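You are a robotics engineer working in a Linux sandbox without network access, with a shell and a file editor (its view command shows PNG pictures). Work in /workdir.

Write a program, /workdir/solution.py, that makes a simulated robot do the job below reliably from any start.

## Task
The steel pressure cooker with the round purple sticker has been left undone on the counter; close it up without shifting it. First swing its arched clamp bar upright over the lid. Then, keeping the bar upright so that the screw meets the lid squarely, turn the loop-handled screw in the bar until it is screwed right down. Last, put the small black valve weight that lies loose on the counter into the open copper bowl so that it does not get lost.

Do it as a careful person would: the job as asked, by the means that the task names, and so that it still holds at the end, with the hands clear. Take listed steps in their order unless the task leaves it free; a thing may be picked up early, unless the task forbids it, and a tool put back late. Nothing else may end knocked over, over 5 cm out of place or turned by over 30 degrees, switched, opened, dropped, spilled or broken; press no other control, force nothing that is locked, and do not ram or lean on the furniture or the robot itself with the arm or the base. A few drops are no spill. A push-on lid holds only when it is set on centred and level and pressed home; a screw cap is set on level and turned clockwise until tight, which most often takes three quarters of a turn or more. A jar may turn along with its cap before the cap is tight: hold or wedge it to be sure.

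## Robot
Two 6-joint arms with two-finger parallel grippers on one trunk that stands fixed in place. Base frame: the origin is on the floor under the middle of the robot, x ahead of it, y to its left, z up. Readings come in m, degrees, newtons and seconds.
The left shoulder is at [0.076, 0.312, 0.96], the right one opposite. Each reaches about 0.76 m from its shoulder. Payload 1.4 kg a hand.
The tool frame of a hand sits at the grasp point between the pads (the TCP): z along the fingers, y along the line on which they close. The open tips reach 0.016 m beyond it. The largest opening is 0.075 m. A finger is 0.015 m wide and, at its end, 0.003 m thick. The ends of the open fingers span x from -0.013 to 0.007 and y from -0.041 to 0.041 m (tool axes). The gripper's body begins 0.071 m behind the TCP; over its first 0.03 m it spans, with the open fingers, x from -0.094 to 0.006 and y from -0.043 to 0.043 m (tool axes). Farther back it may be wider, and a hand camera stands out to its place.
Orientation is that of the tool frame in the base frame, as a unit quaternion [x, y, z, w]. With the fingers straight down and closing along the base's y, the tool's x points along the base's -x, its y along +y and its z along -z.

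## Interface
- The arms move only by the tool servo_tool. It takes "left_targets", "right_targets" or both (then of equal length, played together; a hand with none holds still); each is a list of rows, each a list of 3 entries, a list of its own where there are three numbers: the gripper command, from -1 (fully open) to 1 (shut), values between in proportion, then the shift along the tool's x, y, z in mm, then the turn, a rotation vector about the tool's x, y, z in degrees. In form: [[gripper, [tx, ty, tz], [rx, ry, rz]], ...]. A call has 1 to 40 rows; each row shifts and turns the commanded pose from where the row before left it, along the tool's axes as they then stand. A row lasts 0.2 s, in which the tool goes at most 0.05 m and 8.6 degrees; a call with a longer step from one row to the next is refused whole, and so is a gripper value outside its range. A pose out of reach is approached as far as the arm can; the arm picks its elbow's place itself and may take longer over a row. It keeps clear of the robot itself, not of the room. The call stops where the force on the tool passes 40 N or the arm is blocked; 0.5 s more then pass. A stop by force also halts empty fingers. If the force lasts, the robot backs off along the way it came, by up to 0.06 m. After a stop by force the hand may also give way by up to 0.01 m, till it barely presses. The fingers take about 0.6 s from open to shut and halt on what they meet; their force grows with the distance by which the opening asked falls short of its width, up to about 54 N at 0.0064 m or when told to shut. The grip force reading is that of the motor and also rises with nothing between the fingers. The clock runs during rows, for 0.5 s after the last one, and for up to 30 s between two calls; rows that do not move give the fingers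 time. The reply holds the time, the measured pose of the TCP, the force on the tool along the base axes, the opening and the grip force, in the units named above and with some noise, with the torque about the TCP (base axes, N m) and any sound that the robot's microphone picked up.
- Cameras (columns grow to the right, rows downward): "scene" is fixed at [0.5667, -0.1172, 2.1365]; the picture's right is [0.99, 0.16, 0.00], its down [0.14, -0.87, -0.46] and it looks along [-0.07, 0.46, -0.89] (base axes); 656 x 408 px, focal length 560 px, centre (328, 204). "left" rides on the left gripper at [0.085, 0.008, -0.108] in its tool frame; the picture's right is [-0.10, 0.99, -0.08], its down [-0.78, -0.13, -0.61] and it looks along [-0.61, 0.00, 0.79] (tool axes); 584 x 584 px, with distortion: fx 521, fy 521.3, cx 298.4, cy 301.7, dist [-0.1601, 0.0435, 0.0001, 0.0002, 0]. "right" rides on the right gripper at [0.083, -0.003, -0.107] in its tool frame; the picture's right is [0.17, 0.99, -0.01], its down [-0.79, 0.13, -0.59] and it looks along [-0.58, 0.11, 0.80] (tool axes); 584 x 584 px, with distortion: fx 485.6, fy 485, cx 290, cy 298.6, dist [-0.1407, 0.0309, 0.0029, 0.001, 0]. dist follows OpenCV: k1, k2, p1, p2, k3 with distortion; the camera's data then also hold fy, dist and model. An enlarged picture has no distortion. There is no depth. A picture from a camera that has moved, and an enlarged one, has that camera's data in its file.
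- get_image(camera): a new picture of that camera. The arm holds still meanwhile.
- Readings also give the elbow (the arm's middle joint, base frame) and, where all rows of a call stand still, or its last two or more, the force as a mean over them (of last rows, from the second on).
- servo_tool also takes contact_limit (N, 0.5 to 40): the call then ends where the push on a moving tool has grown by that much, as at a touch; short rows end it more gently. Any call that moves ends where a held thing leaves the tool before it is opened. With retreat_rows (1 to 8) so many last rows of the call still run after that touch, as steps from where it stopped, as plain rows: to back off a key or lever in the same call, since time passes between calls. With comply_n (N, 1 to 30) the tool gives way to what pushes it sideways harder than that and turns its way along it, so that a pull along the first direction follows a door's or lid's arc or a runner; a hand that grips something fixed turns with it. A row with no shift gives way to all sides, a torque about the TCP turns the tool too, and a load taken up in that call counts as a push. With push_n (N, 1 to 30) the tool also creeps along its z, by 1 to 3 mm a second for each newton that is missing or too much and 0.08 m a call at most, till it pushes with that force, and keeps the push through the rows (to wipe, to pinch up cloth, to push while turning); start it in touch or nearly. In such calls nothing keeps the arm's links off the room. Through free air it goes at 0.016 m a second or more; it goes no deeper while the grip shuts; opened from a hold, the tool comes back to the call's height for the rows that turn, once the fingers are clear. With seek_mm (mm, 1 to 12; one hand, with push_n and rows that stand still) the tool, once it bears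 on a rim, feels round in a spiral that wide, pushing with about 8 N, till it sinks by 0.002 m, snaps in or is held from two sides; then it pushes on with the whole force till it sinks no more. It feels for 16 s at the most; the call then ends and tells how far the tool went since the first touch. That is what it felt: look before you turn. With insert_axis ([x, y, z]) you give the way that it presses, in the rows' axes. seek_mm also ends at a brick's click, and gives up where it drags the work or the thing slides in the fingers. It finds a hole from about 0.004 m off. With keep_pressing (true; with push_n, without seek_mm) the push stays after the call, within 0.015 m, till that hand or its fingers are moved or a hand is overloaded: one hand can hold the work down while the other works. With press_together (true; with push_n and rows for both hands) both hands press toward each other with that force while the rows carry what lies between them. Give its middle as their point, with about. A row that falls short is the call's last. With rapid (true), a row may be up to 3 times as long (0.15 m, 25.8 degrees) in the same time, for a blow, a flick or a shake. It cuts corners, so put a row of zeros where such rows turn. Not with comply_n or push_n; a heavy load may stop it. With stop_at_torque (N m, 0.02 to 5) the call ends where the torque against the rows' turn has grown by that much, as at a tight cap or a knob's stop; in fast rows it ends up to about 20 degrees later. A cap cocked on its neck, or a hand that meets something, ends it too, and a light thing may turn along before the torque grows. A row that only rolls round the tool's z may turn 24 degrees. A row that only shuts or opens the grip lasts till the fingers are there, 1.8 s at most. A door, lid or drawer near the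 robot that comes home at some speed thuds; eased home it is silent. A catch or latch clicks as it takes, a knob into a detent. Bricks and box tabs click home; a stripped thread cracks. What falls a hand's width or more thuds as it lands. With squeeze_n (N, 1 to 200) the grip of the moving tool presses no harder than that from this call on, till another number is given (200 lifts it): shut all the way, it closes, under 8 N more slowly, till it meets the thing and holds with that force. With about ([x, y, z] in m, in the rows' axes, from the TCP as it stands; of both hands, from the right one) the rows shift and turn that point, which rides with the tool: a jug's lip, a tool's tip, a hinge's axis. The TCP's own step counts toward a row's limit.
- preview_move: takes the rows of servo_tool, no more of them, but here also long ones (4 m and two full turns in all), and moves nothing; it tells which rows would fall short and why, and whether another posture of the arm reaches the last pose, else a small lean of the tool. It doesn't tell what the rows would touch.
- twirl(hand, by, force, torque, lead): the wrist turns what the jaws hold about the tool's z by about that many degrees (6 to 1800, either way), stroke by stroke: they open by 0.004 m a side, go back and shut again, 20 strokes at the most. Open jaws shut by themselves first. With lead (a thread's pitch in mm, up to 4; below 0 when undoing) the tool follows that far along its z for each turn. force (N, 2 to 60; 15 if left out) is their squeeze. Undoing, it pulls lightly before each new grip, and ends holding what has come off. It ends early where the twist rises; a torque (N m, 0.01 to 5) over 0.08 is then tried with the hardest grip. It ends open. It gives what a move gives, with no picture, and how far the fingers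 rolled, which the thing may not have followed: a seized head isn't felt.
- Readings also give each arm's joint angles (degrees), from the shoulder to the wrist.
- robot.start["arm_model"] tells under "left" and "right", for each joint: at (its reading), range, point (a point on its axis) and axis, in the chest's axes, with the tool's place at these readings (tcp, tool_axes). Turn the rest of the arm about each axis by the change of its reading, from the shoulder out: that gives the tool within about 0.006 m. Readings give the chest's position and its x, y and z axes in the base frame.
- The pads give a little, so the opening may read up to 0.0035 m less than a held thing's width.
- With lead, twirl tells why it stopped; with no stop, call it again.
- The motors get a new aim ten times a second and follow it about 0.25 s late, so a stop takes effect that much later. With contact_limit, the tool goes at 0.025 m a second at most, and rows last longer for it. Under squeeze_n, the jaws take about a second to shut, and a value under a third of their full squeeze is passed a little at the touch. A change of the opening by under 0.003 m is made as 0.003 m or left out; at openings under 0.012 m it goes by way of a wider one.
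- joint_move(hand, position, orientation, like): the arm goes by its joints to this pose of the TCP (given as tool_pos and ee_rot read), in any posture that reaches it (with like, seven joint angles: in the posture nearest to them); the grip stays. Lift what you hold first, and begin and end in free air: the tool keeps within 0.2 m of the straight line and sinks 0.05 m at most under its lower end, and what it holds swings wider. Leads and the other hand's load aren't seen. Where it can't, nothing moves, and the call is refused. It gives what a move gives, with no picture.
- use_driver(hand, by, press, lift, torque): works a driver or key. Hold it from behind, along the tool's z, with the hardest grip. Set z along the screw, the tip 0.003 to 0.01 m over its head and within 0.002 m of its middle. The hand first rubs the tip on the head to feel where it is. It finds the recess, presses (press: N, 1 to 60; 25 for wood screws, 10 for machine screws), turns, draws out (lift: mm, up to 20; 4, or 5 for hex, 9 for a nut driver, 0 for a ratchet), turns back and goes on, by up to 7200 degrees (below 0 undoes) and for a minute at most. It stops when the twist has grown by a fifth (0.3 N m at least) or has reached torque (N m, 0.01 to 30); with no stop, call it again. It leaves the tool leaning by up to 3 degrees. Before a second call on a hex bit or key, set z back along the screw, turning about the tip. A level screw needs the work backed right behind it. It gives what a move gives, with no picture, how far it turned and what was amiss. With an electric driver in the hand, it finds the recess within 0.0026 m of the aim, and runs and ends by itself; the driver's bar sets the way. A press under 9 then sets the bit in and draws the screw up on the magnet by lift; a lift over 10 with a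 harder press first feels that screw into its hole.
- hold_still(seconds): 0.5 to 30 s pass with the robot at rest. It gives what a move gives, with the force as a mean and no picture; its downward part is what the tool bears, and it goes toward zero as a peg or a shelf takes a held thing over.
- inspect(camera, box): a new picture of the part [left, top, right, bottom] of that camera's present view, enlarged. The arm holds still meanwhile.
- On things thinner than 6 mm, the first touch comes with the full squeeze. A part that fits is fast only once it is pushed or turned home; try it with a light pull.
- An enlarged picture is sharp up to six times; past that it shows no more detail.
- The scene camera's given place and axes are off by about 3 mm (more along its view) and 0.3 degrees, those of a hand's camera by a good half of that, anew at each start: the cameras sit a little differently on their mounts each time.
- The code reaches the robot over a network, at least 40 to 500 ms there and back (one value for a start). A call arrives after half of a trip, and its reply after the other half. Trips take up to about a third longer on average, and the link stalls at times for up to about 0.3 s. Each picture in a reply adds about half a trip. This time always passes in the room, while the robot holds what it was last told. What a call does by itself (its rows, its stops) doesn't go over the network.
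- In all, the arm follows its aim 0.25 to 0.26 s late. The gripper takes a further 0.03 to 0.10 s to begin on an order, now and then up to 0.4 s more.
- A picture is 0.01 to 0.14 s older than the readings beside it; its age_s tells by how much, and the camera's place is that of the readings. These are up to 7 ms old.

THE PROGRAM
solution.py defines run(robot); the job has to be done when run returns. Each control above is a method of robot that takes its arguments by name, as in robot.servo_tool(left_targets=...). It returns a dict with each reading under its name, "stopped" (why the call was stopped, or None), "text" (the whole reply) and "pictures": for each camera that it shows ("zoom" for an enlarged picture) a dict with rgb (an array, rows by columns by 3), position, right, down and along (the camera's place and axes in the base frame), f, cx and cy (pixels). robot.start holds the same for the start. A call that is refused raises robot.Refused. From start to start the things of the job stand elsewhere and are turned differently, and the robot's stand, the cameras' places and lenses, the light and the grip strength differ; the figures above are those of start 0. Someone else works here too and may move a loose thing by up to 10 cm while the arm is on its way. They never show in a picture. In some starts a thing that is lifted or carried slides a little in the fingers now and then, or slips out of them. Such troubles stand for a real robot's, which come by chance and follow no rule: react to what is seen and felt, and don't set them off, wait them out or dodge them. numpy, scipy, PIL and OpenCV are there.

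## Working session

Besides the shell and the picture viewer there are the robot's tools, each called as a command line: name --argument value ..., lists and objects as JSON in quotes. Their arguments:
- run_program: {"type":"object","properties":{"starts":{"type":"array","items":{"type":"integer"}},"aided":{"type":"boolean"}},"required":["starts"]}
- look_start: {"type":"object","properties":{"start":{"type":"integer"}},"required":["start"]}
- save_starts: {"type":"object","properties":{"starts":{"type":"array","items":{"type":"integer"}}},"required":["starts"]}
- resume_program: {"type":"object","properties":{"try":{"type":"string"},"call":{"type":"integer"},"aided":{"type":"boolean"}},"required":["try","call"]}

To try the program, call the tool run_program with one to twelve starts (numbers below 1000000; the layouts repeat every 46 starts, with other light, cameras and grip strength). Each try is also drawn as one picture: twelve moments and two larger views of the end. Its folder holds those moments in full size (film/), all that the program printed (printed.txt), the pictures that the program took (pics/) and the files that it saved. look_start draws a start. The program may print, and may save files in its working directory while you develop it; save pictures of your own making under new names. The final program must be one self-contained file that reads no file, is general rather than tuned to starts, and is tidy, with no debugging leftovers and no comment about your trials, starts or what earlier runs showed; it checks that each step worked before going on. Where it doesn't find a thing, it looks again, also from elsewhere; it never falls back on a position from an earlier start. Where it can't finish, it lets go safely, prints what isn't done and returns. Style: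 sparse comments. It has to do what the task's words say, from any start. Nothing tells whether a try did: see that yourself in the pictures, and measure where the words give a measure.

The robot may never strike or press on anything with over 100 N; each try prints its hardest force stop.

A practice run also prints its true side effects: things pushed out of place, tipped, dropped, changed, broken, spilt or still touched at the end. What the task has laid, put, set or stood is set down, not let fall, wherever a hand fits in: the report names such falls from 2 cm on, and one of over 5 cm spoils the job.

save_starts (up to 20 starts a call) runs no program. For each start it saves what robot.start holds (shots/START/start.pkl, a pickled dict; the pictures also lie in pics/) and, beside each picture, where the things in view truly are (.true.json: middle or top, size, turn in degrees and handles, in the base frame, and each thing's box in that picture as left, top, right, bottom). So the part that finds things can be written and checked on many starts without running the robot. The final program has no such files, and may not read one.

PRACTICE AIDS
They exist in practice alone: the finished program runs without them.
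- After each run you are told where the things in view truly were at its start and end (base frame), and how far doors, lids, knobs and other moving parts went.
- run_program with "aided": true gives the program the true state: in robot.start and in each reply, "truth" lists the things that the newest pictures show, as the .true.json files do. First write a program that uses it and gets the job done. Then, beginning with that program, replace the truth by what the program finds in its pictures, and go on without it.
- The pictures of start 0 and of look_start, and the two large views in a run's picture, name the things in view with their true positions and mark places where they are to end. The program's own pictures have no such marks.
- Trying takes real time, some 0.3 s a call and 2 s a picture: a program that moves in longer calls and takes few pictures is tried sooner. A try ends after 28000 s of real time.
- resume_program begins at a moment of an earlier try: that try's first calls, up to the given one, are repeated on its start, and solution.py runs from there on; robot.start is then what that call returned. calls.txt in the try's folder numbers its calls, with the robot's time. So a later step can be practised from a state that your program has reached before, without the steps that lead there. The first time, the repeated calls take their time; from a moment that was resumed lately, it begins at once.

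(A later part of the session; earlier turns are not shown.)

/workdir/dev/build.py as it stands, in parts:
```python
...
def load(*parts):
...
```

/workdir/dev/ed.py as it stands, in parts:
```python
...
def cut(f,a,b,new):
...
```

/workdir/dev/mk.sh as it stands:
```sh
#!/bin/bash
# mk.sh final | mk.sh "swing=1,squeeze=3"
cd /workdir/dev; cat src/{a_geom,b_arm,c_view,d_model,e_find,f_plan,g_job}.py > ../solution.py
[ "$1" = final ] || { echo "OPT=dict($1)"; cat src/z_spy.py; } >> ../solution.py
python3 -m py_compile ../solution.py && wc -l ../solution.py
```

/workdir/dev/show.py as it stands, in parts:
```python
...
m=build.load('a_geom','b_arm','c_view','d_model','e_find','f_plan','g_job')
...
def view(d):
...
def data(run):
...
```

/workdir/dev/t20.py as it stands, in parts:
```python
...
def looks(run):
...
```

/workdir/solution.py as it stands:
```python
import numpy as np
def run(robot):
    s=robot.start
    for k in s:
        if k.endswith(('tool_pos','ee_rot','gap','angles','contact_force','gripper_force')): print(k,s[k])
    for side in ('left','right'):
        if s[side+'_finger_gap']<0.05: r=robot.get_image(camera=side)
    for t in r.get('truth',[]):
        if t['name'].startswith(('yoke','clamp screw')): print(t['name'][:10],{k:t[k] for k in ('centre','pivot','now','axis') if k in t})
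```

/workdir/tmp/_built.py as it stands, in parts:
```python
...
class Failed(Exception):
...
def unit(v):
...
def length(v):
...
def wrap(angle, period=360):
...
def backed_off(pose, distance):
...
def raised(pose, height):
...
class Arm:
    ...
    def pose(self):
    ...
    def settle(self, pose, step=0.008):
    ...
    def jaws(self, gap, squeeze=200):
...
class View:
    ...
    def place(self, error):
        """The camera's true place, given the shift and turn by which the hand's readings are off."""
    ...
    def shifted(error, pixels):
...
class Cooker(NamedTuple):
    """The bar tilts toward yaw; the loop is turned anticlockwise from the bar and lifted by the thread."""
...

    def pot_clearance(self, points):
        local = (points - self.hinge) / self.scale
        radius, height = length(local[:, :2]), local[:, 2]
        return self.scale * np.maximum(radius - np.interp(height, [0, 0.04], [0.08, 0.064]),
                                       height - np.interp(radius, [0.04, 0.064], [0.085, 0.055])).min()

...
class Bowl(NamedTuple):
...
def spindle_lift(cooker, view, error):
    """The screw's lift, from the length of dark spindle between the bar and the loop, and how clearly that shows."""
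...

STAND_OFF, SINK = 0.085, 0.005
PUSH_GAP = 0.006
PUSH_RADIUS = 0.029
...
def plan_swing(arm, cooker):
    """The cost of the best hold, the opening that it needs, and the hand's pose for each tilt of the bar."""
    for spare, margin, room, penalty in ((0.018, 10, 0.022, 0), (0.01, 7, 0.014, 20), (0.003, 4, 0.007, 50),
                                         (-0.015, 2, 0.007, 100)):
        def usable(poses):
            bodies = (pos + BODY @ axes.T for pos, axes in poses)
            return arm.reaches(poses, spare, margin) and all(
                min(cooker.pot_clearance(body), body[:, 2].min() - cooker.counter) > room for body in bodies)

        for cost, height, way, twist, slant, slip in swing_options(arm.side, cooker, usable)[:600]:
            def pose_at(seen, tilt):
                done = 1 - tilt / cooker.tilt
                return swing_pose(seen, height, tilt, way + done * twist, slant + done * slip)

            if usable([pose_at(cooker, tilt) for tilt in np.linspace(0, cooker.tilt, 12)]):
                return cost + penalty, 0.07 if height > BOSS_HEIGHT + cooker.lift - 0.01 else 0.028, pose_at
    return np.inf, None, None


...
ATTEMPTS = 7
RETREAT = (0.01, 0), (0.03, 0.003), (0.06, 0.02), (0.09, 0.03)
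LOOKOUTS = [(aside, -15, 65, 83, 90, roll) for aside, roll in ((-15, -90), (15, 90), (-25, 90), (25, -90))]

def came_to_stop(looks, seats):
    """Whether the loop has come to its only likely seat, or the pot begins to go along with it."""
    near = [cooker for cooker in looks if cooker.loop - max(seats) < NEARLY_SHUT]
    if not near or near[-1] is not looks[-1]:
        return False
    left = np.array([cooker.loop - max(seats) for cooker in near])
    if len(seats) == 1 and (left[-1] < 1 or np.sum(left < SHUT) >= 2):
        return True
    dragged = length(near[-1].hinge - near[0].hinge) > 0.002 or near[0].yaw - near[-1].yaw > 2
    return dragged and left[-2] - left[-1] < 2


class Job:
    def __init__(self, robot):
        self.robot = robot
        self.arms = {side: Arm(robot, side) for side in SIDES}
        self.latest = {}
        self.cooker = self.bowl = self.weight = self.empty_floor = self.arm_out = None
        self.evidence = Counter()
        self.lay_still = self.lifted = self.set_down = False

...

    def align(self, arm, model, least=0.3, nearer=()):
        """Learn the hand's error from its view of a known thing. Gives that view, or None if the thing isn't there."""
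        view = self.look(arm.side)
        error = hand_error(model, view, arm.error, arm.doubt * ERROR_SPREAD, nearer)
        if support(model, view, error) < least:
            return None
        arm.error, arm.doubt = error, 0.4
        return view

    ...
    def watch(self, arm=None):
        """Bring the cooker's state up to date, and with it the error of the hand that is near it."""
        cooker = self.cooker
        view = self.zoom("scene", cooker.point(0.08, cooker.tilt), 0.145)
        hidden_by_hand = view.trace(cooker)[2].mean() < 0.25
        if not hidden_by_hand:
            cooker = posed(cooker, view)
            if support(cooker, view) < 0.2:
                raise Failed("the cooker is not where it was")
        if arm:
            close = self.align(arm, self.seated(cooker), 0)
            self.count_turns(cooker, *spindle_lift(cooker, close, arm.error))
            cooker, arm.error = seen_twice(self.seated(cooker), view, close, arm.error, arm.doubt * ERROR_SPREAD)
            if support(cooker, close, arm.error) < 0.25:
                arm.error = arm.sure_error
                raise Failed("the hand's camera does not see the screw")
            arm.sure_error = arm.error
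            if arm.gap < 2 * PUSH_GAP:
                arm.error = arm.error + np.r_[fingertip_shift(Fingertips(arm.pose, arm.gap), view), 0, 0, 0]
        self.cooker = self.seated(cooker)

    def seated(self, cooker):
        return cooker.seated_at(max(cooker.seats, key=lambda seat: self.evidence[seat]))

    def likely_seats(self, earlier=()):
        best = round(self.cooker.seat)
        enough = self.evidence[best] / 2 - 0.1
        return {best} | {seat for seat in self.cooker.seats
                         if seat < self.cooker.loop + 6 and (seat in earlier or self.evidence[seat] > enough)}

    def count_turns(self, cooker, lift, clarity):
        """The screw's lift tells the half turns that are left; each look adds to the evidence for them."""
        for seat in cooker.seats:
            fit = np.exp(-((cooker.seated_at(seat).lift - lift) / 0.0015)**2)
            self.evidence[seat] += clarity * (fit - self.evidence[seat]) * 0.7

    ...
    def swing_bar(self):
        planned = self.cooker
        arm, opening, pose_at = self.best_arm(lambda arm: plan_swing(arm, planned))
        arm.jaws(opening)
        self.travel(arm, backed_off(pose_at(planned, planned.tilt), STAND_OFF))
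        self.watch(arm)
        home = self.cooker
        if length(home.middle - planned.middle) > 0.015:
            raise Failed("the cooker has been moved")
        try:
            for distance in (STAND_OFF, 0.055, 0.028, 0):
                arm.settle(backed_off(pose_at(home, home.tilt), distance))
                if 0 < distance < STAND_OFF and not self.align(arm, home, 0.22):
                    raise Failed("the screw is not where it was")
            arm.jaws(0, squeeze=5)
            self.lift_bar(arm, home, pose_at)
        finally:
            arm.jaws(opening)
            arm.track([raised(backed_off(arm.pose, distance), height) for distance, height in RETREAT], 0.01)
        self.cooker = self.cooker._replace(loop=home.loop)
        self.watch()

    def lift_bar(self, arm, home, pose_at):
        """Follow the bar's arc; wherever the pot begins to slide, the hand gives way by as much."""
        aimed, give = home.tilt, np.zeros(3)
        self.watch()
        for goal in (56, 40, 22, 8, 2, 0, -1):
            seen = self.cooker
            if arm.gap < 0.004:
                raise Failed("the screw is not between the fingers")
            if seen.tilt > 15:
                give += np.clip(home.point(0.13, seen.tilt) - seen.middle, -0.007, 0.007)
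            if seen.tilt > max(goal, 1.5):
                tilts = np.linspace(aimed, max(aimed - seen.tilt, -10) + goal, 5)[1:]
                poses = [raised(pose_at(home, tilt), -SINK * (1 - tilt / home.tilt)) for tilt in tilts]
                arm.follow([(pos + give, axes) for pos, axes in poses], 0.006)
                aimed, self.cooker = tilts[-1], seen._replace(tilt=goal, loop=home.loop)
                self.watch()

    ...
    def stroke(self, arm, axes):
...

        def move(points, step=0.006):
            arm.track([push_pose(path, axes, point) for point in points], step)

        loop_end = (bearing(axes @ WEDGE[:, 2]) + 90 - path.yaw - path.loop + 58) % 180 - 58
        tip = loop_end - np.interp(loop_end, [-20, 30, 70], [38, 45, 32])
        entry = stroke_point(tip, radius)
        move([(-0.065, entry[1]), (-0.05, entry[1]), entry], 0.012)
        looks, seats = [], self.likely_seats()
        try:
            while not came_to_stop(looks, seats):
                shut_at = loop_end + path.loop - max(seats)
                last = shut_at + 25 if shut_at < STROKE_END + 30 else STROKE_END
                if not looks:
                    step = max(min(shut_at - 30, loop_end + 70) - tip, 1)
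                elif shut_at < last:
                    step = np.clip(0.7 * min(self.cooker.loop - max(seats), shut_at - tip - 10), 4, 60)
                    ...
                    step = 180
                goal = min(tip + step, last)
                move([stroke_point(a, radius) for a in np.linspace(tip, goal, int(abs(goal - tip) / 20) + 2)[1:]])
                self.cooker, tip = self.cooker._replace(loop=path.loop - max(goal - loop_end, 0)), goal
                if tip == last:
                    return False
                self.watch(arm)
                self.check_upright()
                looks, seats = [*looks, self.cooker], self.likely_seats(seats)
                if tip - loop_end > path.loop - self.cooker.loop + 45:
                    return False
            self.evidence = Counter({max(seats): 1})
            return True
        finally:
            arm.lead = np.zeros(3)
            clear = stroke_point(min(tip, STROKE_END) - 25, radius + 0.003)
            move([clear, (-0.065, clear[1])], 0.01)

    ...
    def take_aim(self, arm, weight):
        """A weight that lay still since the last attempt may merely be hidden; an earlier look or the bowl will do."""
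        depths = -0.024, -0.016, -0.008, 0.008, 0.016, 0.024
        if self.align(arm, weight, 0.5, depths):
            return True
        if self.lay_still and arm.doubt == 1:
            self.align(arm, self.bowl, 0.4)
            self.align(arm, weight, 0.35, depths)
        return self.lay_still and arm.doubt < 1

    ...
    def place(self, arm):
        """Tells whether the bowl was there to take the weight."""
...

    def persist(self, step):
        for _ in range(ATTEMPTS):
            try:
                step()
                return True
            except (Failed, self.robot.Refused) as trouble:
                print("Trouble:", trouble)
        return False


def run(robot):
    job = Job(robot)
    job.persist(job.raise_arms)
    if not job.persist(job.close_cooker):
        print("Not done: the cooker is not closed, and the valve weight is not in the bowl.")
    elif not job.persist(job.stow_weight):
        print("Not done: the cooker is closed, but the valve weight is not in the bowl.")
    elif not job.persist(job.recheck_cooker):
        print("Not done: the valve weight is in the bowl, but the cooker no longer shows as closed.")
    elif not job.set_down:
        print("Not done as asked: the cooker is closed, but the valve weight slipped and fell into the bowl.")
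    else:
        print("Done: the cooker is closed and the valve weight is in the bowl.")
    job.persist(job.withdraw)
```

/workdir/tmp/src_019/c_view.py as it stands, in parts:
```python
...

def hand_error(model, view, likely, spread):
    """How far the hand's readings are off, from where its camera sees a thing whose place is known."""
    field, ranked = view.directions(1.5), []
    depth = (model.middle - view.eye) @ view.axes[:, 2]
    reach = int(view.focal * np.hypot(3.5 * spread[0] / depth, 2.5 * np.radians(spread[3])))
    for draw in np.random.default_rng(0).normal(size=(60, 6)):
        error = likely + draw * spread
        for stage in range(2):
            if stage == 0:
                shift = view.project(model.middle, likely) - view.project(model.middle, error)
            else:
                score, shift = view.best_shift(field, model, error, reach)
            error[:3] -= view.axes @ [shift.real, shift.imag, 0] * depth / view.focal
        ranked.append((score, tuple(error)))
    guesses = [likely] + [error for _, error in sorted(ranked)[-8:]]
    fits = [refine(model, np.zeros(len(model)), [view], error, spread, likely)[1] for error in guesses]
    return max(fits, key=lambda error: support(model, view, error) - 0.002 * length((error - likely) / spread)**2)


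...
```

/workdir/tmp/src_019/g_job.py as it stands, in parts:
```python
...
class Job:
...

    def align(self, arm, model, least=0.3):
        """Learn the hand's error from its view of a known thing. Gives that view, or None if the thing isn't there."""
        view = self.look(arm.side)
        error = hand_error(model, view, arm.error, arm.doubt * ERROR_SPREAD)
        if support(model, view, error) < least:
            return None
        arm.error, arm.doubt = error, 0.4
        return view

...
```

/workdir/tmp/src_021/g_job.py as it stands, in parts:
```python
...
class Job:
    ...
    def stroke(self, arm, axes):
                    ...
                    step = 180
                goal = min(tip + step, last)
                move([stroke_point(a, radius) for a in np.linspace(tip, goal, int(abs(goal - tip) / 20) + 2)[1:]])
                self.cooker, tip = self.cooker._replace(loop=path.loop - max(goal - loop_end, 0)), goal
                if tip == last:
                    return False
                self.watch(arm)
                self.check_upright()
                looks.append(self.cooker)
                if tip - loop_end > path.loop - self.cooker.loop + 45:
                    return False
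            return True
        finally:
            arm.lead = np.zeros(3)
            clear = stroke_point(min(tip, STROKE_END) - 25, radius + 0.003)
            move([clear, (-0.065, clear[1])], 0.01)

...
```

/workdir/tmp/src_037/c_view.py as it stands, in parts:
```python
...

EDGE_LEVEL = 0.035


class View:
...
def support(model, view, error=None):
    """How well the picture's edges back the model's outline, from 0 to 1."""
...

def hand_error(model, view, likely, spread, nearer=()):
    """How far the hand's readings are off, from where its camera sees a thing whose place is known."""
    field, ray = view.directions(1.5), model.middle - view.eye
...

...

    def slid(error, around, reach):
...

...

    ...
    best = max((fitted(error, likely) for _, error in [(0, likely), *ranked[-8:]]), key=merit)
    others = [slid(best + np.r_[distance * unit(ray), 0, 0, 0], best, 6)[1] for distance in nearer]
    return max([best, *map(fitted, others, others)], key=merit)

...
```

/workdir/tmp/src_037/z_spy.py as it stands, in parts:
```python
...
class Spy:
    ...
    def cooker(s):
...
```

```bash
cd /workdir/dev; cat ed.py; cp -r src ../tmp/src_039; cat > /tmp/e1.py <<'E'
import sys; sys.path.insert(0,'.')
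def sub(f,a,b):
    p='src/'+f+'.py'; s=open(p).read(); assert s.count(a)==1,(f,a,s.count(a)); open(p,'w').write(s.replace(a,b))
sub('c_view','def hand_error(model, view, likely, spread, nearer=()):','def hand_error(model, view, likely, spread):')
sub('c_view','''    others = [slid(best + np.r_[distance * unit(ray), 0, 0, 0], best, 6)[1] for distance in nearer]
''','''    others = [slid(best + np.r_[nearer * unit(ray), 0, 0, 0], best, 6)[1] for nearer in DEPTH_TRIALS]
''')
sub('c_view','''EDGE_LEVEL = 0.035
''','''EDGE_LEVEL = 0.035
DEPTH_TRIALS = -0.024, -0.016, -0.008, 0.008, 0.016, 0.024
''')
s=open('src/c_view.py').read().replace('DEPTH_TRIALS','DEPTH_STEPS'); open('src/c_view.py','w').write(s)
sub('g_job','def align(self, arm, model, least=0.3, nearer=()):','def align(self, arm, model, least=0.3):')
sub('g_job','arm.doubt * ERROR_SPREAD, nearer)','arm.doubt * ERROR_SPREAD)')
sub('g_job','''        depths = -0.024, -0.016, -0.008, 0.008, 0.016, 0.024
        if self.align(arm, weight, 0.5, depths):''','''        if self.align(arm, weight, 0.5):''')
sub('g_job','self.align(arm, weight, 0.35, depths)','self.align(arm, weight, 0.35)')
E
python3 /tmp/e1.py
cat > t86.py <<'E'
from show import *
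from multiprocessing import Pool
from collections import defaultdict
cv2.setNumThreads(1)
R=pickle.load(open('../tmp/lifts.pkl','rb')); rng=np.random.default_rng(0); W=defaultdict(list)
for r in R:
    if r['cl']<0.1: continue
    if abs(r['read']-r['true'])>200: W[r['run']].append((r,0))
    elif abs(r['read']-r['true'])<90 and rng.random()<0.09: W[r['run']].append((r,rng.choice([k for k in(-3,-2,2,3) if r['true']+180*k>-20])))
def one(run):
    out=[]
    for r,k in W[run]:
        d=[d for d in data(run) if d['n']==r['n']][0]; H=view(d); likely,doubt,_=d['arms'][d['camera']]
        held=m.Cooker(*d['model'][1])._replace(lift=(r['true']+180*k)*m.THREAD_PITCH/360)
        e=m.hand_error(held,H,likely,doubt*m.ERROR_SPREAD); lift,cl=m.spindle_lift(held,H,e)
        read=held._replace(lift=lift); e2=m.hand_error(read,H,e,0.4*m.ERROR_SPREAD)
        out.append((k,lift*360/m.THREAD_PITCH-r['true'],cl,m.support(read,H,e2)-m.support(held,H,e)))
    return out
with Pool(2) as P: O=sum(P.map(one,list(W),1),[])
print('held right, read wrong',sorted(round(o[3],2) for o in O if o[0]==0 and abs(o[1])>200))
print('held wrong, read right',sorted(round(o[3],2) for o in O if o[0] and abs(o[1])<130))
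print('held wrong, read wrong',[(o[0],round(o[1]),round(o[2],1),round(o[3],2)) for o in O if o[0] and abs(o[1])>=130])
E
OMP_NUM_THREADS=1 timeout 575 python3 t86.py | sed 's/np.float64//g;s/np.int64//g;s/[()]//g'
```

```text
def sub(f,a,b):
    s=open(f'src/{f}.py').read(); assert s.count(a)==1,(f,a,s.count(a)); open(f'src/{f}.py','w').write(s.replace(a,b))
def cut(f,a,b,new):
    s=open(f'src/{f}.py').read(); i=s.index(a); j=s.index(b,i) if b else len(s); open(f'src/{f}.py','w').write(s[:i]+new+s[j:])
held right, read wrong [-0.21, -0.21, -0.2, -0.18, -0.17, -0.17, -0.17, -0.17, -0.17, -0.17, -0.17, -0.17, -0.16, -0.16, -0.16, -0.16, -0.16, -0.16, -0.15, -0.15, -0.15, -0.15, -0.15, -0.15, -0.14, -0.14, -0.14, -0.14, -0.14, -0.14, -0.14, -0.14, -0.14, -0.14, -0.13, -0.13, -0.12, -0.12, -0.12, -0.11, -0.09, -0.08, -0.05, -0.04, -0.02, 0.01, 0.01]
held wrong, read right [0.01, 0.01, 0.01, 0.01, 0.01, 0.02, 0.02, 0.02, 0.02, 0.02, 0.02, 0.03, 0.03, 0.03, 0.03, 0.04, 0.04, 0.04, 0.04, 0.04, 0.05, 0.05, 0.05, 0.06, 0.06, 0.07, 0.07, 0.07, 0.08, 0.08, 0.08, 0.08, 0.08, 0.08, 0.09, 0.09, 0.09, 0.1, 0.1, 0.1, 0.1, 0.1, 0.1, 0.11, 0.11, 0.12, 0.12, 0.13, 0.13, 0.14, 0.14, 0.14, 0.14, 0.14, 0.15, 0.15, 0.15, 0.15, 0.16, 0.16, 0.16, 0.16, 0.16, 0.16, 0.16, 0.17, 0.17, 0.18, 0.18, 0.19, 0.19, 0.19, 0.2, 0.21]
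held wrong, read wrong [-3, -502, 0.1, 0.01, 2, 172, 0.5, -0.02, 2, 149, 0.5, -0.03, -3, -938, 0.0, -0.02, 2, 132, 0.5, 0.08, -3, -704, 0.0, -0.04, 2, 139, 0.5, 0.08, 3, 425, 0.4, 0.01, 3, 572, 0.1, -0.0, 3, -145, 0.0, 0.06, -3, -1158, 0.0, -0.04, 2, 551, 0.5, 0.0, 3, 488, 0.5, 0.01]
```

```bash
cd /workdir/dev; cat > /tmp/e2.py <<'E'
import sys; sys.path.insert(0,'.')
from ed import *
sub('g_job','''            self.count_turns(cooker, *spindle_lift(cooker, close, arm.error))
''','''            self.count_turns(self.seated(cooker), close, arm.error)
''')
sub('g_job','''        self.cooker = self.seated(cooker)

    def seated(''','''        self.cooker, self.home = self.seated(cooker), self.home or cooker

    def seated(''')
sub('g_job','self.cooker = self.bowl = self.weight =','self.cooker = self.home = self.bowl = self.weight =')
cut('g_job','    def likely_seats(','        for seat in cooker.seats:\n            fit =','''    def likely_seats(self, looks, earlier=()):
        """A seat stays likely until two looks have shown the loop past it."""
        best, loop = round(self.cooker.seat), max(cooker.loop for cooker in looks[-2:])
        enough = self.evidence[best] / 2 - 0.1
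        return {best} | {seat for seat in self.cooker.seats
                         if seat < loop + 6 and (seat in earlier or self.evidence[seat] > enough)}

    def count_turns(self, cooker, view, error):
        """The screw's lift tells the half turns that are left; it counts as evidence unless the outline belies it."""
        lift, clarity = spindle_lift(cooker, view, error)
        if abs(lift - cooker.lift) > 0.6 * THREAD_PITCH:
            other = cooker._replace(lift=lift)
            backing = support(other, view, hand_error(other, view, error, 0.4 * ERROR_SPREAD))
            if backing < support(cooker, view, error) - 0.04:
                return
''')
sub('g_job','looks, seats = [], self.likely_seats()','looks, seats = [], self.likely_seats([path])')
sub('g_job','''                looks, seats = [*looks, self.cooker], self.likely_seats(seats)
''','''                looks.append(self.cooker)
                seats = self.likely_seats([path, *looks], seats)
''')
sub('f_plan','STAND_OFF, SINK = 0.085, 0.005\n','''STAND_OFF = 0.085
BOSS_GAPS, SPINDLE_GAPS = (0.07, 0.012), (0.028, 0.004)
''')
sub('f_plan','''"""The cost of the best hold, the opening that it needs, and the hand's pose for each tilt of the bar."""''',
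 '''"""The cost of the best hold, its opening and its least thickness, and the hand's pose for each tilt of the bar."""''')
sub('f_plan','return cost + penalty, 0.07 if height > BOSS_HEIGHT + cooker.lift - 0.01 else 0.028, pose_at','return cost + penalty, BOSS_GAPS if height > BOSS_HEIGHT + cooker.lift - 0.01 else SPINDLE_GAPS, pose_at')
sub('g_job','arm, opening, pose_at = self.best_arm','arm, (opening, thickness), pose_at = self.best_arm')
sub('g_job','''            for distance in (STAND_OFF, 0.055, 0.028, 0):
                arm.settle(backed_off(pose_at(home, home.tilt), distance))
                if 0 < distance < STAND_OFF and not self.align(arm, home, 0.22):
                    raise Failed("the screw is not where it was")
            arm.jaws(0, squeeze=5)
            self.lift_bar(arm, home, pose_at)
''','''            for distance in (STAND_OFF, 0.055, 0.028):
                arm.settle(backed_off(pose_at(home, home.tilt), distance))
                if distance < STAND_OFF and not self.align(arm, home, 0.22):
                    raise Failed("the screw is not where it was")
            take_hold(arm, pose_at(home, home.tilt), opening, thickness)
            self.lift_bar(arm, home, pose_at, thickness)
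''')
sub('g_job','''def came_to_stop(''','''def take_hold(arm, pose, opening, thickness):
    """Pinch the screw lightly, so that it can pivot. Fingers that close too far have stopped short of their place."""
    for _ in range(3):
        arm.settle(pose)
        arm.jaws(0, squeeze=5)
        if arm.gap > thickness:
            return
        arm.jaws(opening)
        arm.error = arm.error - np.r_[0.007 * pose[1][:, 2], 0, 0, 0]
    raise Failed("the screw is not between the fingers")


def came_to_stop(''')
sub('g_job','def lift_bar(self, arm, home, pose_at):','def lift_bar(self, arm, home, pose_at, thickness):')
sub('g_job','''            if arm.gap < 0.004:
                raise Failed("the screw is not between the fingers")
            if seen.tilt > 15:
''','''            if arm.gap < thickness:
                raise Failed("the screw has slipped in the fingers")
            if length(seen.hinge - home.hinge) > 0.013 or abs(seen.yaw - home.yaw) > 15:
                raise Failed("the cooker slides")
            if seen.tilt > 15:
''')
sub('g_job','''                poses = [raised(pose_at(home, tilt), -SINK * (1 - tilt / home.tilt)) for tilt in tilts]
''','''                poses = [raised(pose_at(home, tilt), np.interp(tilt, *LIFT_BY_TILT)) for tilt in tilts]
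''')
sub('g_job','''RETREAT = ''','''LIFT_BY_TILT = (0, 25, 56), (-0.005, -0.002, 0.006)
RETREAT = ''')
sub('g_job','''    def persist(self, step):''','''    def cooker_shifted(self):
        return length(self.cooker.hinge - self.home.hinge) > 0.02 or abs(wrap(self.cooker.yaw - self.home.yaw, 180)) > 20

    def persist(self, step):''')
sub('g_job','''    elif not job.set_down:''','''    elif job.cooker_shifted():
        print("Not done as asked: the cooker is closed and the valve weight is in the bowl, but the cooker has shifted.")
    elif not job.set_down:''')
E
python3 /tmp/e2.py; grep -n SINK src/*; awk 'length>120{print FILENAME": "FNR}' src/[a-g]*
```

```text
src/g_job.py: 427
src/g_job.py: 449
```

```bash
cd /workdir/dev; cat > /tmp/e3.py <<'E'
import sys; sys.path.insert(0,'.')
from ed import *
sub('g_job','''            if length(seen.hinge - home.hinge) > 0.013 or abs(seen.yaw - home.yaw) > 15:
''','''            if seen.shifted_from(home, 0.012 if seen.tilt > 45 else 0.02):
''')
cut('g_job','    def cooker_shifted(self):','    def persist(','')
sub('g_job','''    elif job.cooker_shifted():
        print("Not done as asked: the cooker is closed and the valve weight is in the bowl, but the cooker has shifted.")
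''','''    elif job.cooker.shifted_from(job.home, 0.02):
        print("Not done as asked: the valve weight is in the bowl and the cooker is closed, but it has shifted.")
''')
sub('d_model','''    def pot_clearance(self, points):''','''    def shifted_from(self, home, limit):
        return length(self.hinge - home.hinge) > limit or abs(wrap(self.yaw - home.yaw, 180)) > 20

    def pot_clearance(self, points):''')
E
python3 /tmp/e3.py; awk 'length>120{print FILENAME": "FNR}' src/[a-g]*; ./mk.sh "attempts=3,swing=1,noweight=1,closed=1"
```

```text
1640 ../solution.py
```

run_program --starts '[1087,29,31,65,72,30,64,28]' --aided true

```text
start 1087: the program ran to its end; ended at 93 s after 40 calls; force stops 0; side effects: none; picture: runs/045_start1087/film.png
truly, at the start (base frame, m): yoke of the sixth steel pressure cooker from the l middle [0.621, 0.07, 0.999], turned to 70.0 degrees (shut 0.0, open 70.0); clamp screw of the sixth steel pressure cooker fro middle [0.564, 0.118, 1.026], turned to 1023.1 degrees (shut 0.0, open 1080.0); pressure cooker valve weight middle [0.687, 0.212, 0.889], turned -75.0 degrees; copper weighing bowl middle [0.782, 0.297, 0.904], turned -93.0 degrees; clamp spindle of the sixth steel pressure cooker f middle [0.601, 0.087, 1.009], slid to 0.0138 (shut 0.0, open 0.016); steel pressure cooker middle [0.684, 0.017, 0.948], turned -130.0 degrees; right stock cupboard door middle [0.545, -0.235, 0.501], turned to 0.0 degrees (shut 0.0, open 108.0); pressure cooker lid middle [0.684, 0.017, 1.035], turned -130.0 degrees; left stock cupboard door middle [0.537, 0.201, 0.501], turned to 0.0 degrees (shut 0.0, open 108.0); gift card middle [0.578, 0.703, 0.88], turned -9.0 degrees
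truly, at the end (base frame, m): yoke of the sixth steel pressure cooker from the l middle [0.689, 0.015, 1.057], turned to 0.2 degrees (shut 0.0, open 70.0); clamp screw of the sixth steel pressure cooker fro middle [0.689, 0.015, 1.136], turned to 1023.5 degrees (shut 0.0, open 1080.0); pressure cooker valve weight middle [0.687, 0.212, 0.889], turned -75.0 degrees; copper weighing bowl middle [0.782, 0.297, 0.904], turned -93.0 degrees
truly, parts that move: yoke of the sixth steel pressure cooker from the l turns from 0 (shut) to 70 (open) degrees: 70 at the start, 0.2 to 70 on the way, 0.2 at the end; clamp screw of the sixth steel pressure cooker fro turns from 0 (shut) to 1080 (open) degrees: 1023.1 at the start, 1023.1 to 1023.9 on the way, 1023.5 at the end; clamp spindle of the sixth steel pressure cooker f slides from 0 (shut) to 16 (open) mm: 13.8 at the start, 13.8 to 13.8 on the way, 13.8 at the end; right stock cupboard door turns from 0 (shut) to 108 (open) degrees: 0 at the start, 0 to 0 on the way, 0 at the end; left stock cupboard door turns from 0 (shut) to 108 (open) degrees: 0 at the start, 0 to 0 on the way, 0 at the end; shop scale tare button slides from 0 (shut) to 2 (open) mm: -0 at the start, -0 to -0 on the way, -0 at the end
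Not done as asked: the cooker is closed, but the valve weight slipped and fell into the bowl.
END 0/1024/5mm/-2 cpu 36

start 29: the program ran to its end; ended at 98 s after 44 calls; force stops 0; side effects: none; picture: runs/045_start29/film.png
truly, at the start (base frame, m): yoke of the sixth steel pressure cooker from the l middle [0.621, 0.07, 0.999], turned to 70.0 degrees (shut 0.0, open 70.0); clamp screw of the sixth steel pressure cooker fro middle [0.564, 0.118, 1.026], turned to 1023.1 degrees (shut 0.0, open 1080.0); pressure cooker valve weight middle [0.687, 0.212, 0.889], turned -75.0 degrees; copper weighing bowl middle [0.782, 0.297, 0.904], turned -93.0 degrees; clamp spindle of the sixth steel pressure cooker f middle [0.601, 0.087, 1.009], slid to 0.0138 (shut 0.0, open 0.016); steel pressure cooker middle [0.684, 0.017, 0.948], turned -130.0 degrees; right stock cupboard door middle [0.545, -0.235, 0.501], turned to 0.0 degrees (shut 0.0, open 108.0); pressure cooker lid middle [0.684, 0.017, 1.035], turned -130.0 degrees; left stock cupboard door middle [0.537, 0.201, 0.501], turned to 0.0 degrees (shut 0.0, open 108.0)
truly, at the end (base frame, m): yoke of the sixth steel pressure cooker from the l middle [0.688, 0.015, 1.057], turned to 1.1 degrees (shut 0.0, open 70.0); clamp screw of the sixth steel pressure cooker fro middle [0.687, 0.016, 1.136], turned to 1019.8 degrees (shut 0.0, open 1080.0); pressure cooker valve weight middle [0.687, 0.212, 0.889], turned -75.0 degrees; copper weighing bowl middle [0.782, 0.297, 0.904], turned -93.0 degrees
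truly, parts that move: yoke of the sixth steel pressure cooker from the l turns from 0 (shut) to 70 (open) degrees: 70 at the start, -0 to 70 on the way, 1.1 at the end; clamp screw of the sixth steel pressure cooker fro turns from 0 (shut) to 1080 (open) degrees: 1023.1 at the start, 1019.8 to 1023.3 on the way, 1019.8 at the end; clamp spindle of the sixth steel pressure cooker f slides from 0 (shut) to 16 (open) mm: 13.8 at the start, 13.8 to 13.8 on the way, 13.8 at the end; right stock cupboard door turns from 0 (shut) to 108 (open) degrees: 0 at the start, 0 to 0 on the way, 0 at the end; left stock cupboard door turns from 0 (shut) to 108 (open) degrees: 0 at the start, 0 to 0 on the way, 0 at the end; shop scale tare button slides from 0 (shut) to 2 (open) mm: -0 at the start, -0 to -0 on the way, -0 at the end; counter kettle bail turns from 0 (shut) to 70 (open) degrees: -0 at the start, -0 to -0 on the way, -0 at the end
Not done as asked: the cooker is closed, but the valve weight slipped and fell into the bowl.
END 1/1020/6mm/-2 cpu 37

start 31: the program ran to its end; ended at 91 s after 46 calls; force stops 0; side effects: none; picture: runs/045_start31/film.png
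truly, at the start (base frame, m): yoke of the sixth steel pressure cooker from the l middle [0.484, -0.177, 0.972], turned to 70.0 degrees (shut 0.0, open 70.0); clamp screw of the sixth steel pressure cooker fro middle [0.446, -0.238, 0.998], turned to 1023.1 degrees (shut 0.0, open 1080.0); pressure cooker valve weight middle [0.405, 0.024, 0.865], turned 145.0 degrees; copper weighing bowl middle [0.659, 0.177, 0.879], turned 93.0 degrees; clamp spindle of the sixth steel pressure cooker f middle [0.471, -0.199, 0.981], slid to 0.0134 (shut 0.0, open 0.016); steel pressure cooker middle [0.527, -0.11, 0.922], turned -32.0 degrees; coin middle [0.587, 0.451, 0.857], turned -89.0 degrees; pressure cooker lid middle [0.527, -0.11, 1.006], turned -32.0 degrees; coin middle [0.624, 0.456, 0.857], turned -89.0 degrees; gift card middle [0.416, 0.576, 0.856], turned -9.0 degrees; card reader enter key middle [0.614, 0.497, 0.879], slid to -0.0 (shut 0.0, open 0.002); ink pad middle [0.701, -0.418, 0.863], turned -89.0 degrees; card reader cancel key middle [0.609, 0.528, 0.879], slid to -0.0 (shut 0.0, open 0.002); card reader five key middle [0.642, 0.517, 0.885], slid to -0.0 (shut 0.0, open 0.002); card reader middle [0.68, 0.523, 0.881], turned -81.0 degrees; shop scale tare button middle [0.775, 0.214, 0.916], slid to -0.0 (shut 0.0, open 0.002)
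truly, at the end (base frame, m): yoke of the sixth steel pressure cooker from the l middle [0.525, -0.111, 1.028], turned to 0.0 degrees (shut 0.0, open 70.0); clamp screw of the sixth steel pressure cooker fro middle [0.525, -0.11, 1.104], turned to 1000.1 degrees (shut 0.0, open 1080.0); pressure cooker valve weight middle [0.405, 0.024, 0.865], turned 145.0 degrees; copper weighing bowl middle [0.659, 0.177, 0.879], turned 93.0 degrees; clamp spindle of the sixth steel pressure cooker f middle [0.525, -0.111, 1.054], slid to 0.0131 (shut 0.0, open 0.016); pressure cooker lid middle [0.525, -0.11, 1.006], turned -31.0 degrees; steel pressure cooker middle [0.525, -0.111, 0.922], turned -31.0 degrees
truly, parts that move: yoke of the sixth steel pressure cooker from the l turns from 0 (shut) to 70 (open) degrees: 70 at the start, -0 to 70 on the way, 0 at the end; clamp screw of the sixth steel pressure cooker fro turns from 0 (shut) to 1080 (open) degrees: 1023.1 at the start, 1000.1 to 1023.1 on the way, 1000.1 at the end; clamp spindle of the sixth steel pressure cooker f slides from 0 (shut) to 16 (open) mm: 13.4 at the start, 13.1 to 13.4 on the way, 13.1 at the end; card reader enter key slides from 0 (shut) to 2 (open) mm: -0 at the start, -0 to -0 on the way, -0 at the end; card reader cancel key slides from 0 (shut) to 2 (open) mm: -0 at the start, -0 to -0 on the way, -0 at the end; card reader five key slides from 0 (shut) to 2 (open) mm: -0 at the start, -0 to -0 on the way, -0 at the end; shop scale tare button slides from 0 (shut) to 2 (open) mm: -0 at the start, -0 to -0 on the way, -0 at the end; right stock cupboard door turns from 0 (shut) to 108 (open) degrees: 0 at the start, 0 to 0 on the way, 0 at the end
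Not done as asked: the cooker is closed, but the valve weight slipped and fell into the bowl.
END 0/1000/2mm/1 cpu 35

start 65: the program ran to its end; ended at 96 s after 45 calls; force stops 0; side effects: none; picture: runs/045_start65/film.png
truly, at the start (base frame, m): yoke of the sixth steel pressure cooker from the l middle [0.595, -0.06, 1.059], turned to 70.0 degrees (shut 0.0, open 70.0); clamp screw of the sixth steel pressure cooker fro middle [0.517, -0.063, 1.088], turned to 1023.1 degrees (shut 0.0, open 1080.0); pressure cooker valve weight middle [0.753, 0.107, 0.943], turned 4.0 degrees; copper weighing bowl middle [0.778, 0.231, 0.958], turned -132.0 degrees; clamp spindle of the sixth steel pressure cooker f middle [0.567, -0.061, 1.07], slid to 0.0146 (shut 0.0, open 0.017); right stock cupboard door middle [0.54, -0.315, 0.533], turned to 0.0 degrees (shut 0.0, open 108.0); left stock cupboard door middle [0.5, 0.144, 0.533], turned to 0.0 degrees (shut 0.0, open 108.0)
truly, at the end (base frame, m): yoke of the sixth steel pressure cooker from the l middle [0.684, -0.056, 1.121], turned to 0.1 degrees (shut 0.0, open 70.0); clamp screw of the sixth steel pressure cooker fro middle [0.684, -0.056, 1.204], turned to 1019.2 degrees (shut 0.0, open 1080.0); pressure cooker valve weight middle [0.753, 0.107, 0.943], turned 4.0 degrees; copper weighing bowl middle [0.778, 0.231, 0.958], turned -132.0 degrees; clamp spindle of the sixth steel pressure cooker f middle [0.684, -0.056, 1.15], slid to 0.0145 (shut 0.0, open 0.017)
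truly, parts that move: yoke of the sixth steel pressure cooker from the l turns from 0 (shut) to 70 (open) degrees: 70 at the start, -0 to 70 on the way, 0.1 at the end; clamp screw of the sixth steel pressure cooker fro turns from 0 (shut) to 1080 (open) degrees: 1023.1 at the start, 1019.2 to 1023.1 on the way, 1019.2 at the end; clamp spindle of the sixth steel pressure cooker f slides from 0 (shut) to 17 (open) mm: 14.6 at the start, 14.5 to 14.6 on the way, 14.5 at the end; right stock cupboard door turns from 0 (shut) to 108 (open) degrees: 0 at the start, 0 to 0 on the way, 0 at the end; left stock cupboard door turns from 0 (shut) to 108 (open) degrees: 0 at the start, 0 to 0 on the way, 0 at the end; counter kettle bail turns from 0 (shut) to 70 (open) degrees: -0 at the start, -0 to -0 on the way, -0 at the end
Not done as asked: the cooker is closed, but the valve weight slipped and fell into the bowl.
END 0/1019/3mm/-1 cpu 38

start 72: the program ran to its end; ended at 93 s after 44 calls; force stops 0; side effects: none; picture: runs/045_start72/film.png
truly, at the start (base frame, m): yoke of the sixth steel pressure cooker from the l middle [0.619, 0.03, 0.966], turned to 70.0 degrees (shut 0.0, open 70.0); clamp screw of the sixth steel pressure cooker fro middle [0.554, 0.0, 0.992], turned to 1023.1 degrees (shut 0.0, open 1080.0); pressure cooker valve weight middle [0.559, 0.267, 0.859], turned 86.0 degrees; copper weighing bowl middle [0.701, 0.349, 0.874], turned 123.0 degrees; clamp spindle of the sixth steel pressure cooker f middle [0.596, 0.02, 0.975], slid to 0.0133 (shut 0.0, open 0.015); steel pressure cooker middle [0.691, 0.063, 0.916], turned -65.0 degrees; pressure cooker lid middle [0.691, 0.063, 1.0], turned -65.0 degrees; left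 stock cupboard door middle [0.522, 0.228, 0.485], turned to 0.0 degrees (shut 0.0, open 108.0); coin middle [0.696, 0.607, 0.851], turned -84.0 degrees; gift card middle [0.515, 0.714, 0.851], turned -4.0 degrees; right stock cupboard door middle [0.569, -0.189, 0.485], turned to 0.0 degrees (shut 0.0, open 108.0)
truly, at the end (base frame, m): yoke of the sixth steel pressure cooker from the l middle [0.692, 0.065, 1.021], turned to 0.4 degrees (shut 0.0, open 70.0); clamp screw of the sixth steel pressure cooker fro middle [0.691, 0.064, 1.097], turned to 1015.6 degrees (shut 0.0, open 1080.0); pressure cooker valve weight middle [0.559, 0.267, 0.859], turned 86.0 degrees; copper weighing bowl middle [0.701, 0.349, 0.874], turned 123.0 degrees
truly, parts that move: yoke of the sixth steel pressure cooker from the l turns from 0 (shut) to 70 (open) degrees: 70 at the start, 0.4 to 70 on the way, 0.4 at the end; clamp screw of the sixth steel pressure cooker fro turns from 0 (shut) to 1080 (open) degrees: 1023.1 at the start, 1015.6 to 1023.1 on the way, 1015.6 at the end; clamp spindle of the sixth steel pressure cooker f slides from 0 (shut) to 15 (open) mm: 13.3 at the start, 13.2 to 13.3 on the way, 13.2 at the end; left stock cupboard door turns from 0 (shut) to 108 (open) degrees: 0 at the start, 0 to 0 on the way, 0 at the end; right stock cupboard door turns from 0 (shut) to 108 (open) degrees: 0 at the start, 0 to 0 on the way, 0 at the end; counter kettle bail turns from 0 (shut) to 70 (open) degrees: 0 at the start, 0 to 0 on the way, 0 at the end
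Not done as asked: the cooker is closed, but the valve weight slipped and fell into the bowl.
END 0/1016/2mm/-2 cpu 36

start 30: the program ran to its end; ended at 94 s after 46 calls; force stops 0; side effects: none; picture: runs/045_start30/film.png
truly, at the start (base frame, m): yoke of the sixth steel pressure cooker from the l middle [0.614, -0.031, 1.081], turned to 70.0 degrees (shut 0.0, open 70.0); clamp screw of the sixth steel pressure cooker fro middle [0.566, -0.096, 1.111], turned to 1023.1 degrees (shut 0.0, open 1080.0); pressure cooker valve weight middle [0.514, 0.208, 0.961], turned 94.0 degrees; copper weighing bowl middle [0.718, 0.385, 0.977], turned 43.0 degrees; left stock cupboard door middle [0.493, 0.23, 0.539], turned to 0.0 degrees (shut 0.0, open 108.0); right stock cupboard door middle [0.541, -0.241, 0.539], turned to 0.0 degrees (shut 0.0, open 108.0); clamp spindle of the sixth steel pressure cooker f middle [0.597, -0.054, 1.092], slid to 0.015 (shut 0.0, open 0.017)
truly, at the end (base frame, m): yoke of the sixth steel pressure cooker from the l middle [0.657, 0.031, 1.144], turned to 6.0 degrees (shut 0.0, open 70.0); clamp screw of the sixth steel pressure cooker fro middle [0.652, 0.024, 1.229], turned to 1010.0 degrees (shut 0.0, open 1080.0); pressure cooker valve weight middle [0.514, 0.208, 0.961], turned 94.0 degrees; copper weighing bowl middle [0.718, 0.385, 0.977], turned 43.0 degrees; clamp spindle of the sixth steel pressure cooker f middle [0.655, 0.029, 1.174], slid to 0.0148 (shut 0.0, open 0.017); pressure cooker lid middle [0.664, 0.039, 1.12], turned -38.0 degrees; steel pressure cooker middle [0.663, 0.039, 1.025], turned -38.0 degrees
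truly, parts that move: yoke of the sixth steel pressure cooker from the l turns from 0 (shut) to 70 (open) degrees: 70 at the start, 6 to 70 on the way, 6 at the end; clamp screw of the sixth steel pressure cooker fro turns from 0 (shut) to 1080 (open) degrees: 1023.1 at the start, 1010 to 1023.1 on the way, 1010 at the end; left stock cupboard door turns from 0 (shut) to 108 (open) degrees: 0 at the start, 0 to 0 on the way, 0 at the end; right stock cupboard door turns from 0 (shut) to 108 (open) degrees: 0 at the start, 0 to 0 on the way, 0 at the end; clamp spindle of the sixth steel pressure cooker f slides from 0 (shut) to 17 (open) mm: 15 at the start, 14.8 to 15 on the way, 14.8 at the end
Trouble: stopped in row 6 (left hand): the held thing left the tool; the commanded pose is now the measured one
Not done as asked: the cooker is closed, but the valve weight slipped and fell into the bowl.
END 6/1010/4mm/-2 cpu 35

start 64: the program ran to its end; ended at 152 s after 77 calls; force stops 0; side effects: none; picture: runs/045_start64/film.png
truly, at the start (base frame, m): yoke of the sixth steel pressure cooker from the l middle [0.58, -0.083, 0.958], turned to 70.0 degrees (shut 0.0, open 70.0); clamp screw of the sixth steel pressure cooker fro middle [0.521, -0.124, 0.985], turned to 1023.1 degrees (shut 0.0, open 1080.0); pressure cooker valve weight middle [0.605, 0.178, 0.851], turned -61.0 degrees; copper weighing bowl middle [0.764, 0.245, 0.866], turned -144.0 degrees; clamp spindle of the sixth steel pressure cooker f middle [0.56, -0.098, 0.968], slid to 0.0134 (shut 0.0, open 0.016); gift card middle [0.504, 0.639, 0.843], turned -6.0 degrees; steel pressure cooker middle [0.646, -0.038, 0.908], turned -55.0 degrees; coin middle [0.682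, 0.526, 0.844], turned -86.0 degrees; pressure cooker lid middle [0.646, -0.038, 0.993], turned -55.0 degrees; coin middle [0.719, 0.533, 0.844], turned -86.0 degrees; right stock cupboard door middle [0.524, -0.268, 0.476], turned to 0.0 degrees (shut 0.0, open 108.0); ink pad middle [0.85, -0.334, 0.85], turned -86.0 degrees; left stock cupboard door middle [0.492, 0.152, 0.476], turned to 0.0 degrees (shut 0.0, open 108.0)
truly, at the end (base frame, m): yoke of the sixth steel pressure cooker from the l middle [0.643, -0.041, 1.014], turned to 0.1 degrees (shut 0.0, open 70.0); clamp screw of the sixth steel pressure cooker fro middle [0.643, -0.041, 1.09], turned to 997.7 degrees (shut 0.0, open 1080.0); pressure cooker valve weight middle [0.605, 0.178, 0.851], turned -61.0 degrees; copper weighing bowl middle [0.764, 0.245, 0.866], turned -144.0 degrees
truly, parts that move: yoke of the sixth steel pressure cooker from the l turns from 0 (shut) to 70 (open) degrees: 70 at the start, -0 to 70 on the way, 0.1 at the end; clamp screw of the sixth steel pressure cooker fro turns from 0 (shut) to 1080 (open) degrees: 1023.1 at the start, 997.4 to 1023.1 on the way, 997.7 at the end; clamp spindle of the sixth steel pressure cooker f slides from 0 (shut) to 16 (open) mm: 13.4 at the start, 13 to 13.4 on the way, 13 at the end; right stock cupboard door turns from 0 (shut) to 108 (open) degrees: 0 at the start, 0 to 0 on the way, 0 at the end; left stock cupboard door turns from 0 (shut) to 108 (open) degrees: 0 at the start, 0 to 0 on the way, 0 at the end; counter kettle bail turns from 0 (shut) to 70 (open) degrees: 0 at the start, 0 to 0 on the way, 0 at the end; shop scale tare button slides from 0 (shut) to 2 (open) mm: -0 at the start, -0 to -0 on the way, -0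 at the end
Trouble: stopped in row 7 (left hand): the held thing left the tool; the commanded pose is now the measured one
Not done as asked: the cooker is closed, but the valve weight slipped and fell into the bowl.
END 0/998/4mm/5 cpu 47

start 28: the program ran to its end; ended at 105 s after 45 calls; force stops 0; side effects: none; picture: runs/045_start28/film.png
truly, at the start (base frame, m): yoke of the sixth steel pressure cooker from the l middle [0.49, 0.4, 1.043], turned to 70.0 degrees (shut 0.0, open 70.0); clamp screw of the sixth steel pressure cooker fro middle [0.436, 0.344, 1.072], turned to 1023.1 degrees (shut 0.0, open 1080.0); pressure cooker valve weight middle [0.332, 0.519, 0.926], turned 113.0 degrees; copper weighing bowl middle [0.467, 0.738, 0.942], turned -109.0 degrees; clamp spindle of the sixth steel pressure cooker f middle [0.471, 0.38, 1.053], slid to 0.0146 (shut 0.0, open 0.017); steel pressure cooker middle [0.551, 0.463, 0.988], turned -44.0 degrees; pressure cooker lid middle [0.551, 0.463, 1.081], turned -44.0 degrees; left stock cupboard door middle [0.281, 0.496, 0.515], turned to 0.0 degrees (shut 0.0, open 108.0)
truly, at the end (base frame, m): yoke of the sixth steel pressure cooker from the l middle [0.548, 0.46, 1.104], turned to 1.5 degrees (shut 0.0, open 70.0); clamp screw of the sixth steel pressure cooker fro middle [0.547, 0.459, 1.188], turned to 1006.9 degrees (shut 0.0, open 1080.0); pressure cooker valve weight middle [0.332, 0.519, 0.926], turned 113.0 degrees; copper weighing bowl middle [0.467, 0.738, 0.942], turned -109.0 degrees; clamp spindle of the sixth steel pressure cooker f middle [0.548, 0.459, 1.134], slid to 0.0144 (shut 0.0, open 0.017); pressure cooker lid middle [0.55, 0.462, 1.081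], turned -43.0 degrees; steel pressure cooker middle [0.55, 0.462, 0.988], turned -43.0 degrees
truly, parts that move: yoke of the sixth steel pressure cooker from the l turns from 0 (shut) to 70 (open) degrees: 70 at the start, 0.5 to 70 on the way, 1.5 at the end; clamp screw of the sixth steel pressure cooker fro turns from 0 (shut) to 1080 (open) degrees: 1023.1 at the start, 988.1 to 1023.1 on the way, 1006.9 at the end; clamp spindle of the sixth steel pressure cooker f slides from 0 (shut) to 17 (open) mm: 14.6 at the start, 14.1 to 14.6 on the way, 14.4 at the end; left stock cupboard door turns from 0 (shut) to 108 (open) degrees: 0 at the start, 0 to 0 on the way, 0 at the end
Not done as asked: the cooker is closed, but the valve weight slipped and fell into the bowl.
END 2/1007/1mm/0 cpu 37
```

```bash
cd /workdir/dev; python3 t83.py | grep ^045; python3 lg.py 045 | cut -c1-330; grep -h "err \[" ../runs/045_start{30,64}/log.txt | cut -c1-110
```

```text
045_1087 t5.2 gap 16.8 16.8 17.0 16.8 lagz 23 6 -2 64/5mm 38/5mm
045_28 t2.5 gap 8.8 8.8 8.6 8.6 lagz 8 6 1 57/1mm 40/1mm
045_29 t4.7 gap 16.8 16.5 16.5 16.5 lagz 24 8 1 63/6mm 38/6mm
045_30 t3.0 gap 9.2 11.2 11.7 11.1 lagz 20 12 1 63/1mm 40/1mm
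045_31 t2.4 gap 7.9 7.9 7.9 7.9 lagz 15 8 3 59/1mm 39/2mm
045_64 t2.8 gap 8.8 8.8 8.4 0.0 lagz 27 13 3 66/2mm 37/2mm
045_65 t4.6 gap 17.6 17.6 17.4 17.4 lagz 22 11 2 63/4mm 40/3mm
045_72 t4.6 gap 16.1 14.9 14.9 14.6 lagz 29 8 1 66/2mm 37/2mm
045_start1087 14:70/1023/0/0 24:64/1024/5/-4 26:38/1024/5/-3 28:23/1024/5/-2 30:6/1024/5/-2 32:0/1024/5/-2 | LIFT [2] wrong 0
045_start28 14:70/1023/0/0 25:70/988/1/2 27:57/988/1/2 29:40/988/1/0 31:22/992/1/0 33:8/997/1/0 35:2/1000/1/0 37:0/1000/1/0 43:2/1007/1/0 | LIFT [32] wrong 0
045_start29 14:70/1023/0/0 26:63/1023/6/-4 28:38/1022/6/-2 30:22/1021/6/-2 32:6/1020/6/-2 34:2/1020/6/-2 36:0/1020/7/-2 42:1/1020/6/-2 | LIFT [0] wrong 0
045_start30 15:70/1023/0/0 28:70/1010/1/2 30:63/1010/1/3 32:40/1010/1/1 34:18/1010/2/0 <STOP 35 topped in row 6 (left hand): the held thing left the tool; th> <lift_bar 35 FAILED stopped in row 6 (left hand): the held thing left the> | <swing_bar 40 FAILED stopped in row 6 (left hand): the held thing left the> LIFT [3] wrong 0
045_start31 14:70/1023/0/0 26:70/1000/1/3 28:59/1000/1/3 30:39/1000/2/1 32:20/1000/2/1 34:7/1000/2/1 36:2/1000/2/1 38:0/1000/2/1 | LIFT [33] wrong 0
045_start64 14:70/1023/0/0 25:69/998/2/4 27:66/998/2/4 29:37/998/2/4 <STOP 30 topped in row 7 (left hand): the held thing left the tool; th> <lift_bar 30 FAILED stopped in row 7 (left hand): the held thing left the> | <swing_bar 35 FAILED stopped in row 7 (left hand): the held thing left the> 45:70/998/1/4 57:70/998/3/10 59:60/9
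045_start65 14:70/1023/0/0 27:63/1023/4/-3 29:40/1021/3/-1 31:22/1020/3/-1 33:8/1019/3/-1 35:2/1019/3/-1 37:0/1019/3/-1 | LIFT [2] wrong 0
045_start72 14:70/1023/0/0 24:70/1023/0/-1 26:66/1020/2/-2 28:37/1019/2/-2 30:22/1019/2/-2 32:9/1018/2/-2 34:2/1016/2/-2 36:0/1016/2/-2 | LIFT [2] wrong 0
  watch 15 seen 70.2/1024(lift+3) true 70/1023/0mm/0 err [24, -1, -15] [35, 21, -16] sup 0.56 
  align 22  err [19, 4, -18] [37, 22, -16] sup 0.54 Cooker 
  align 25  err [18, 2, -18] [40, 29, -5] sup 0.51 Cooker 
  watch 14 seen 70.0/1023(lift+10) true 70/1023/0mm/0 err [-6, 1, 4] [-29, 1, 7] sup 0.59 
  align 18  err [-8, -1, 4] [-28, 0, 7] sup 0.60 Cooker 
  align 20  err [-8, -1, 4] [-29, 2, 6] sup 0.54 Cooker 
  watch 45 seen 71.6/999(lift+6) true 70/998/1mm/4 err [-5, 0, 3] [-15, -9, 9] sup 0.54 
  align 49  err [-7, -2, 3] [-16, -9, 5] sup 0.57 Cooker 
  align 51  err [-10, 5, 1] [-18, -9, 2] sup 0.57 Cooker 
```

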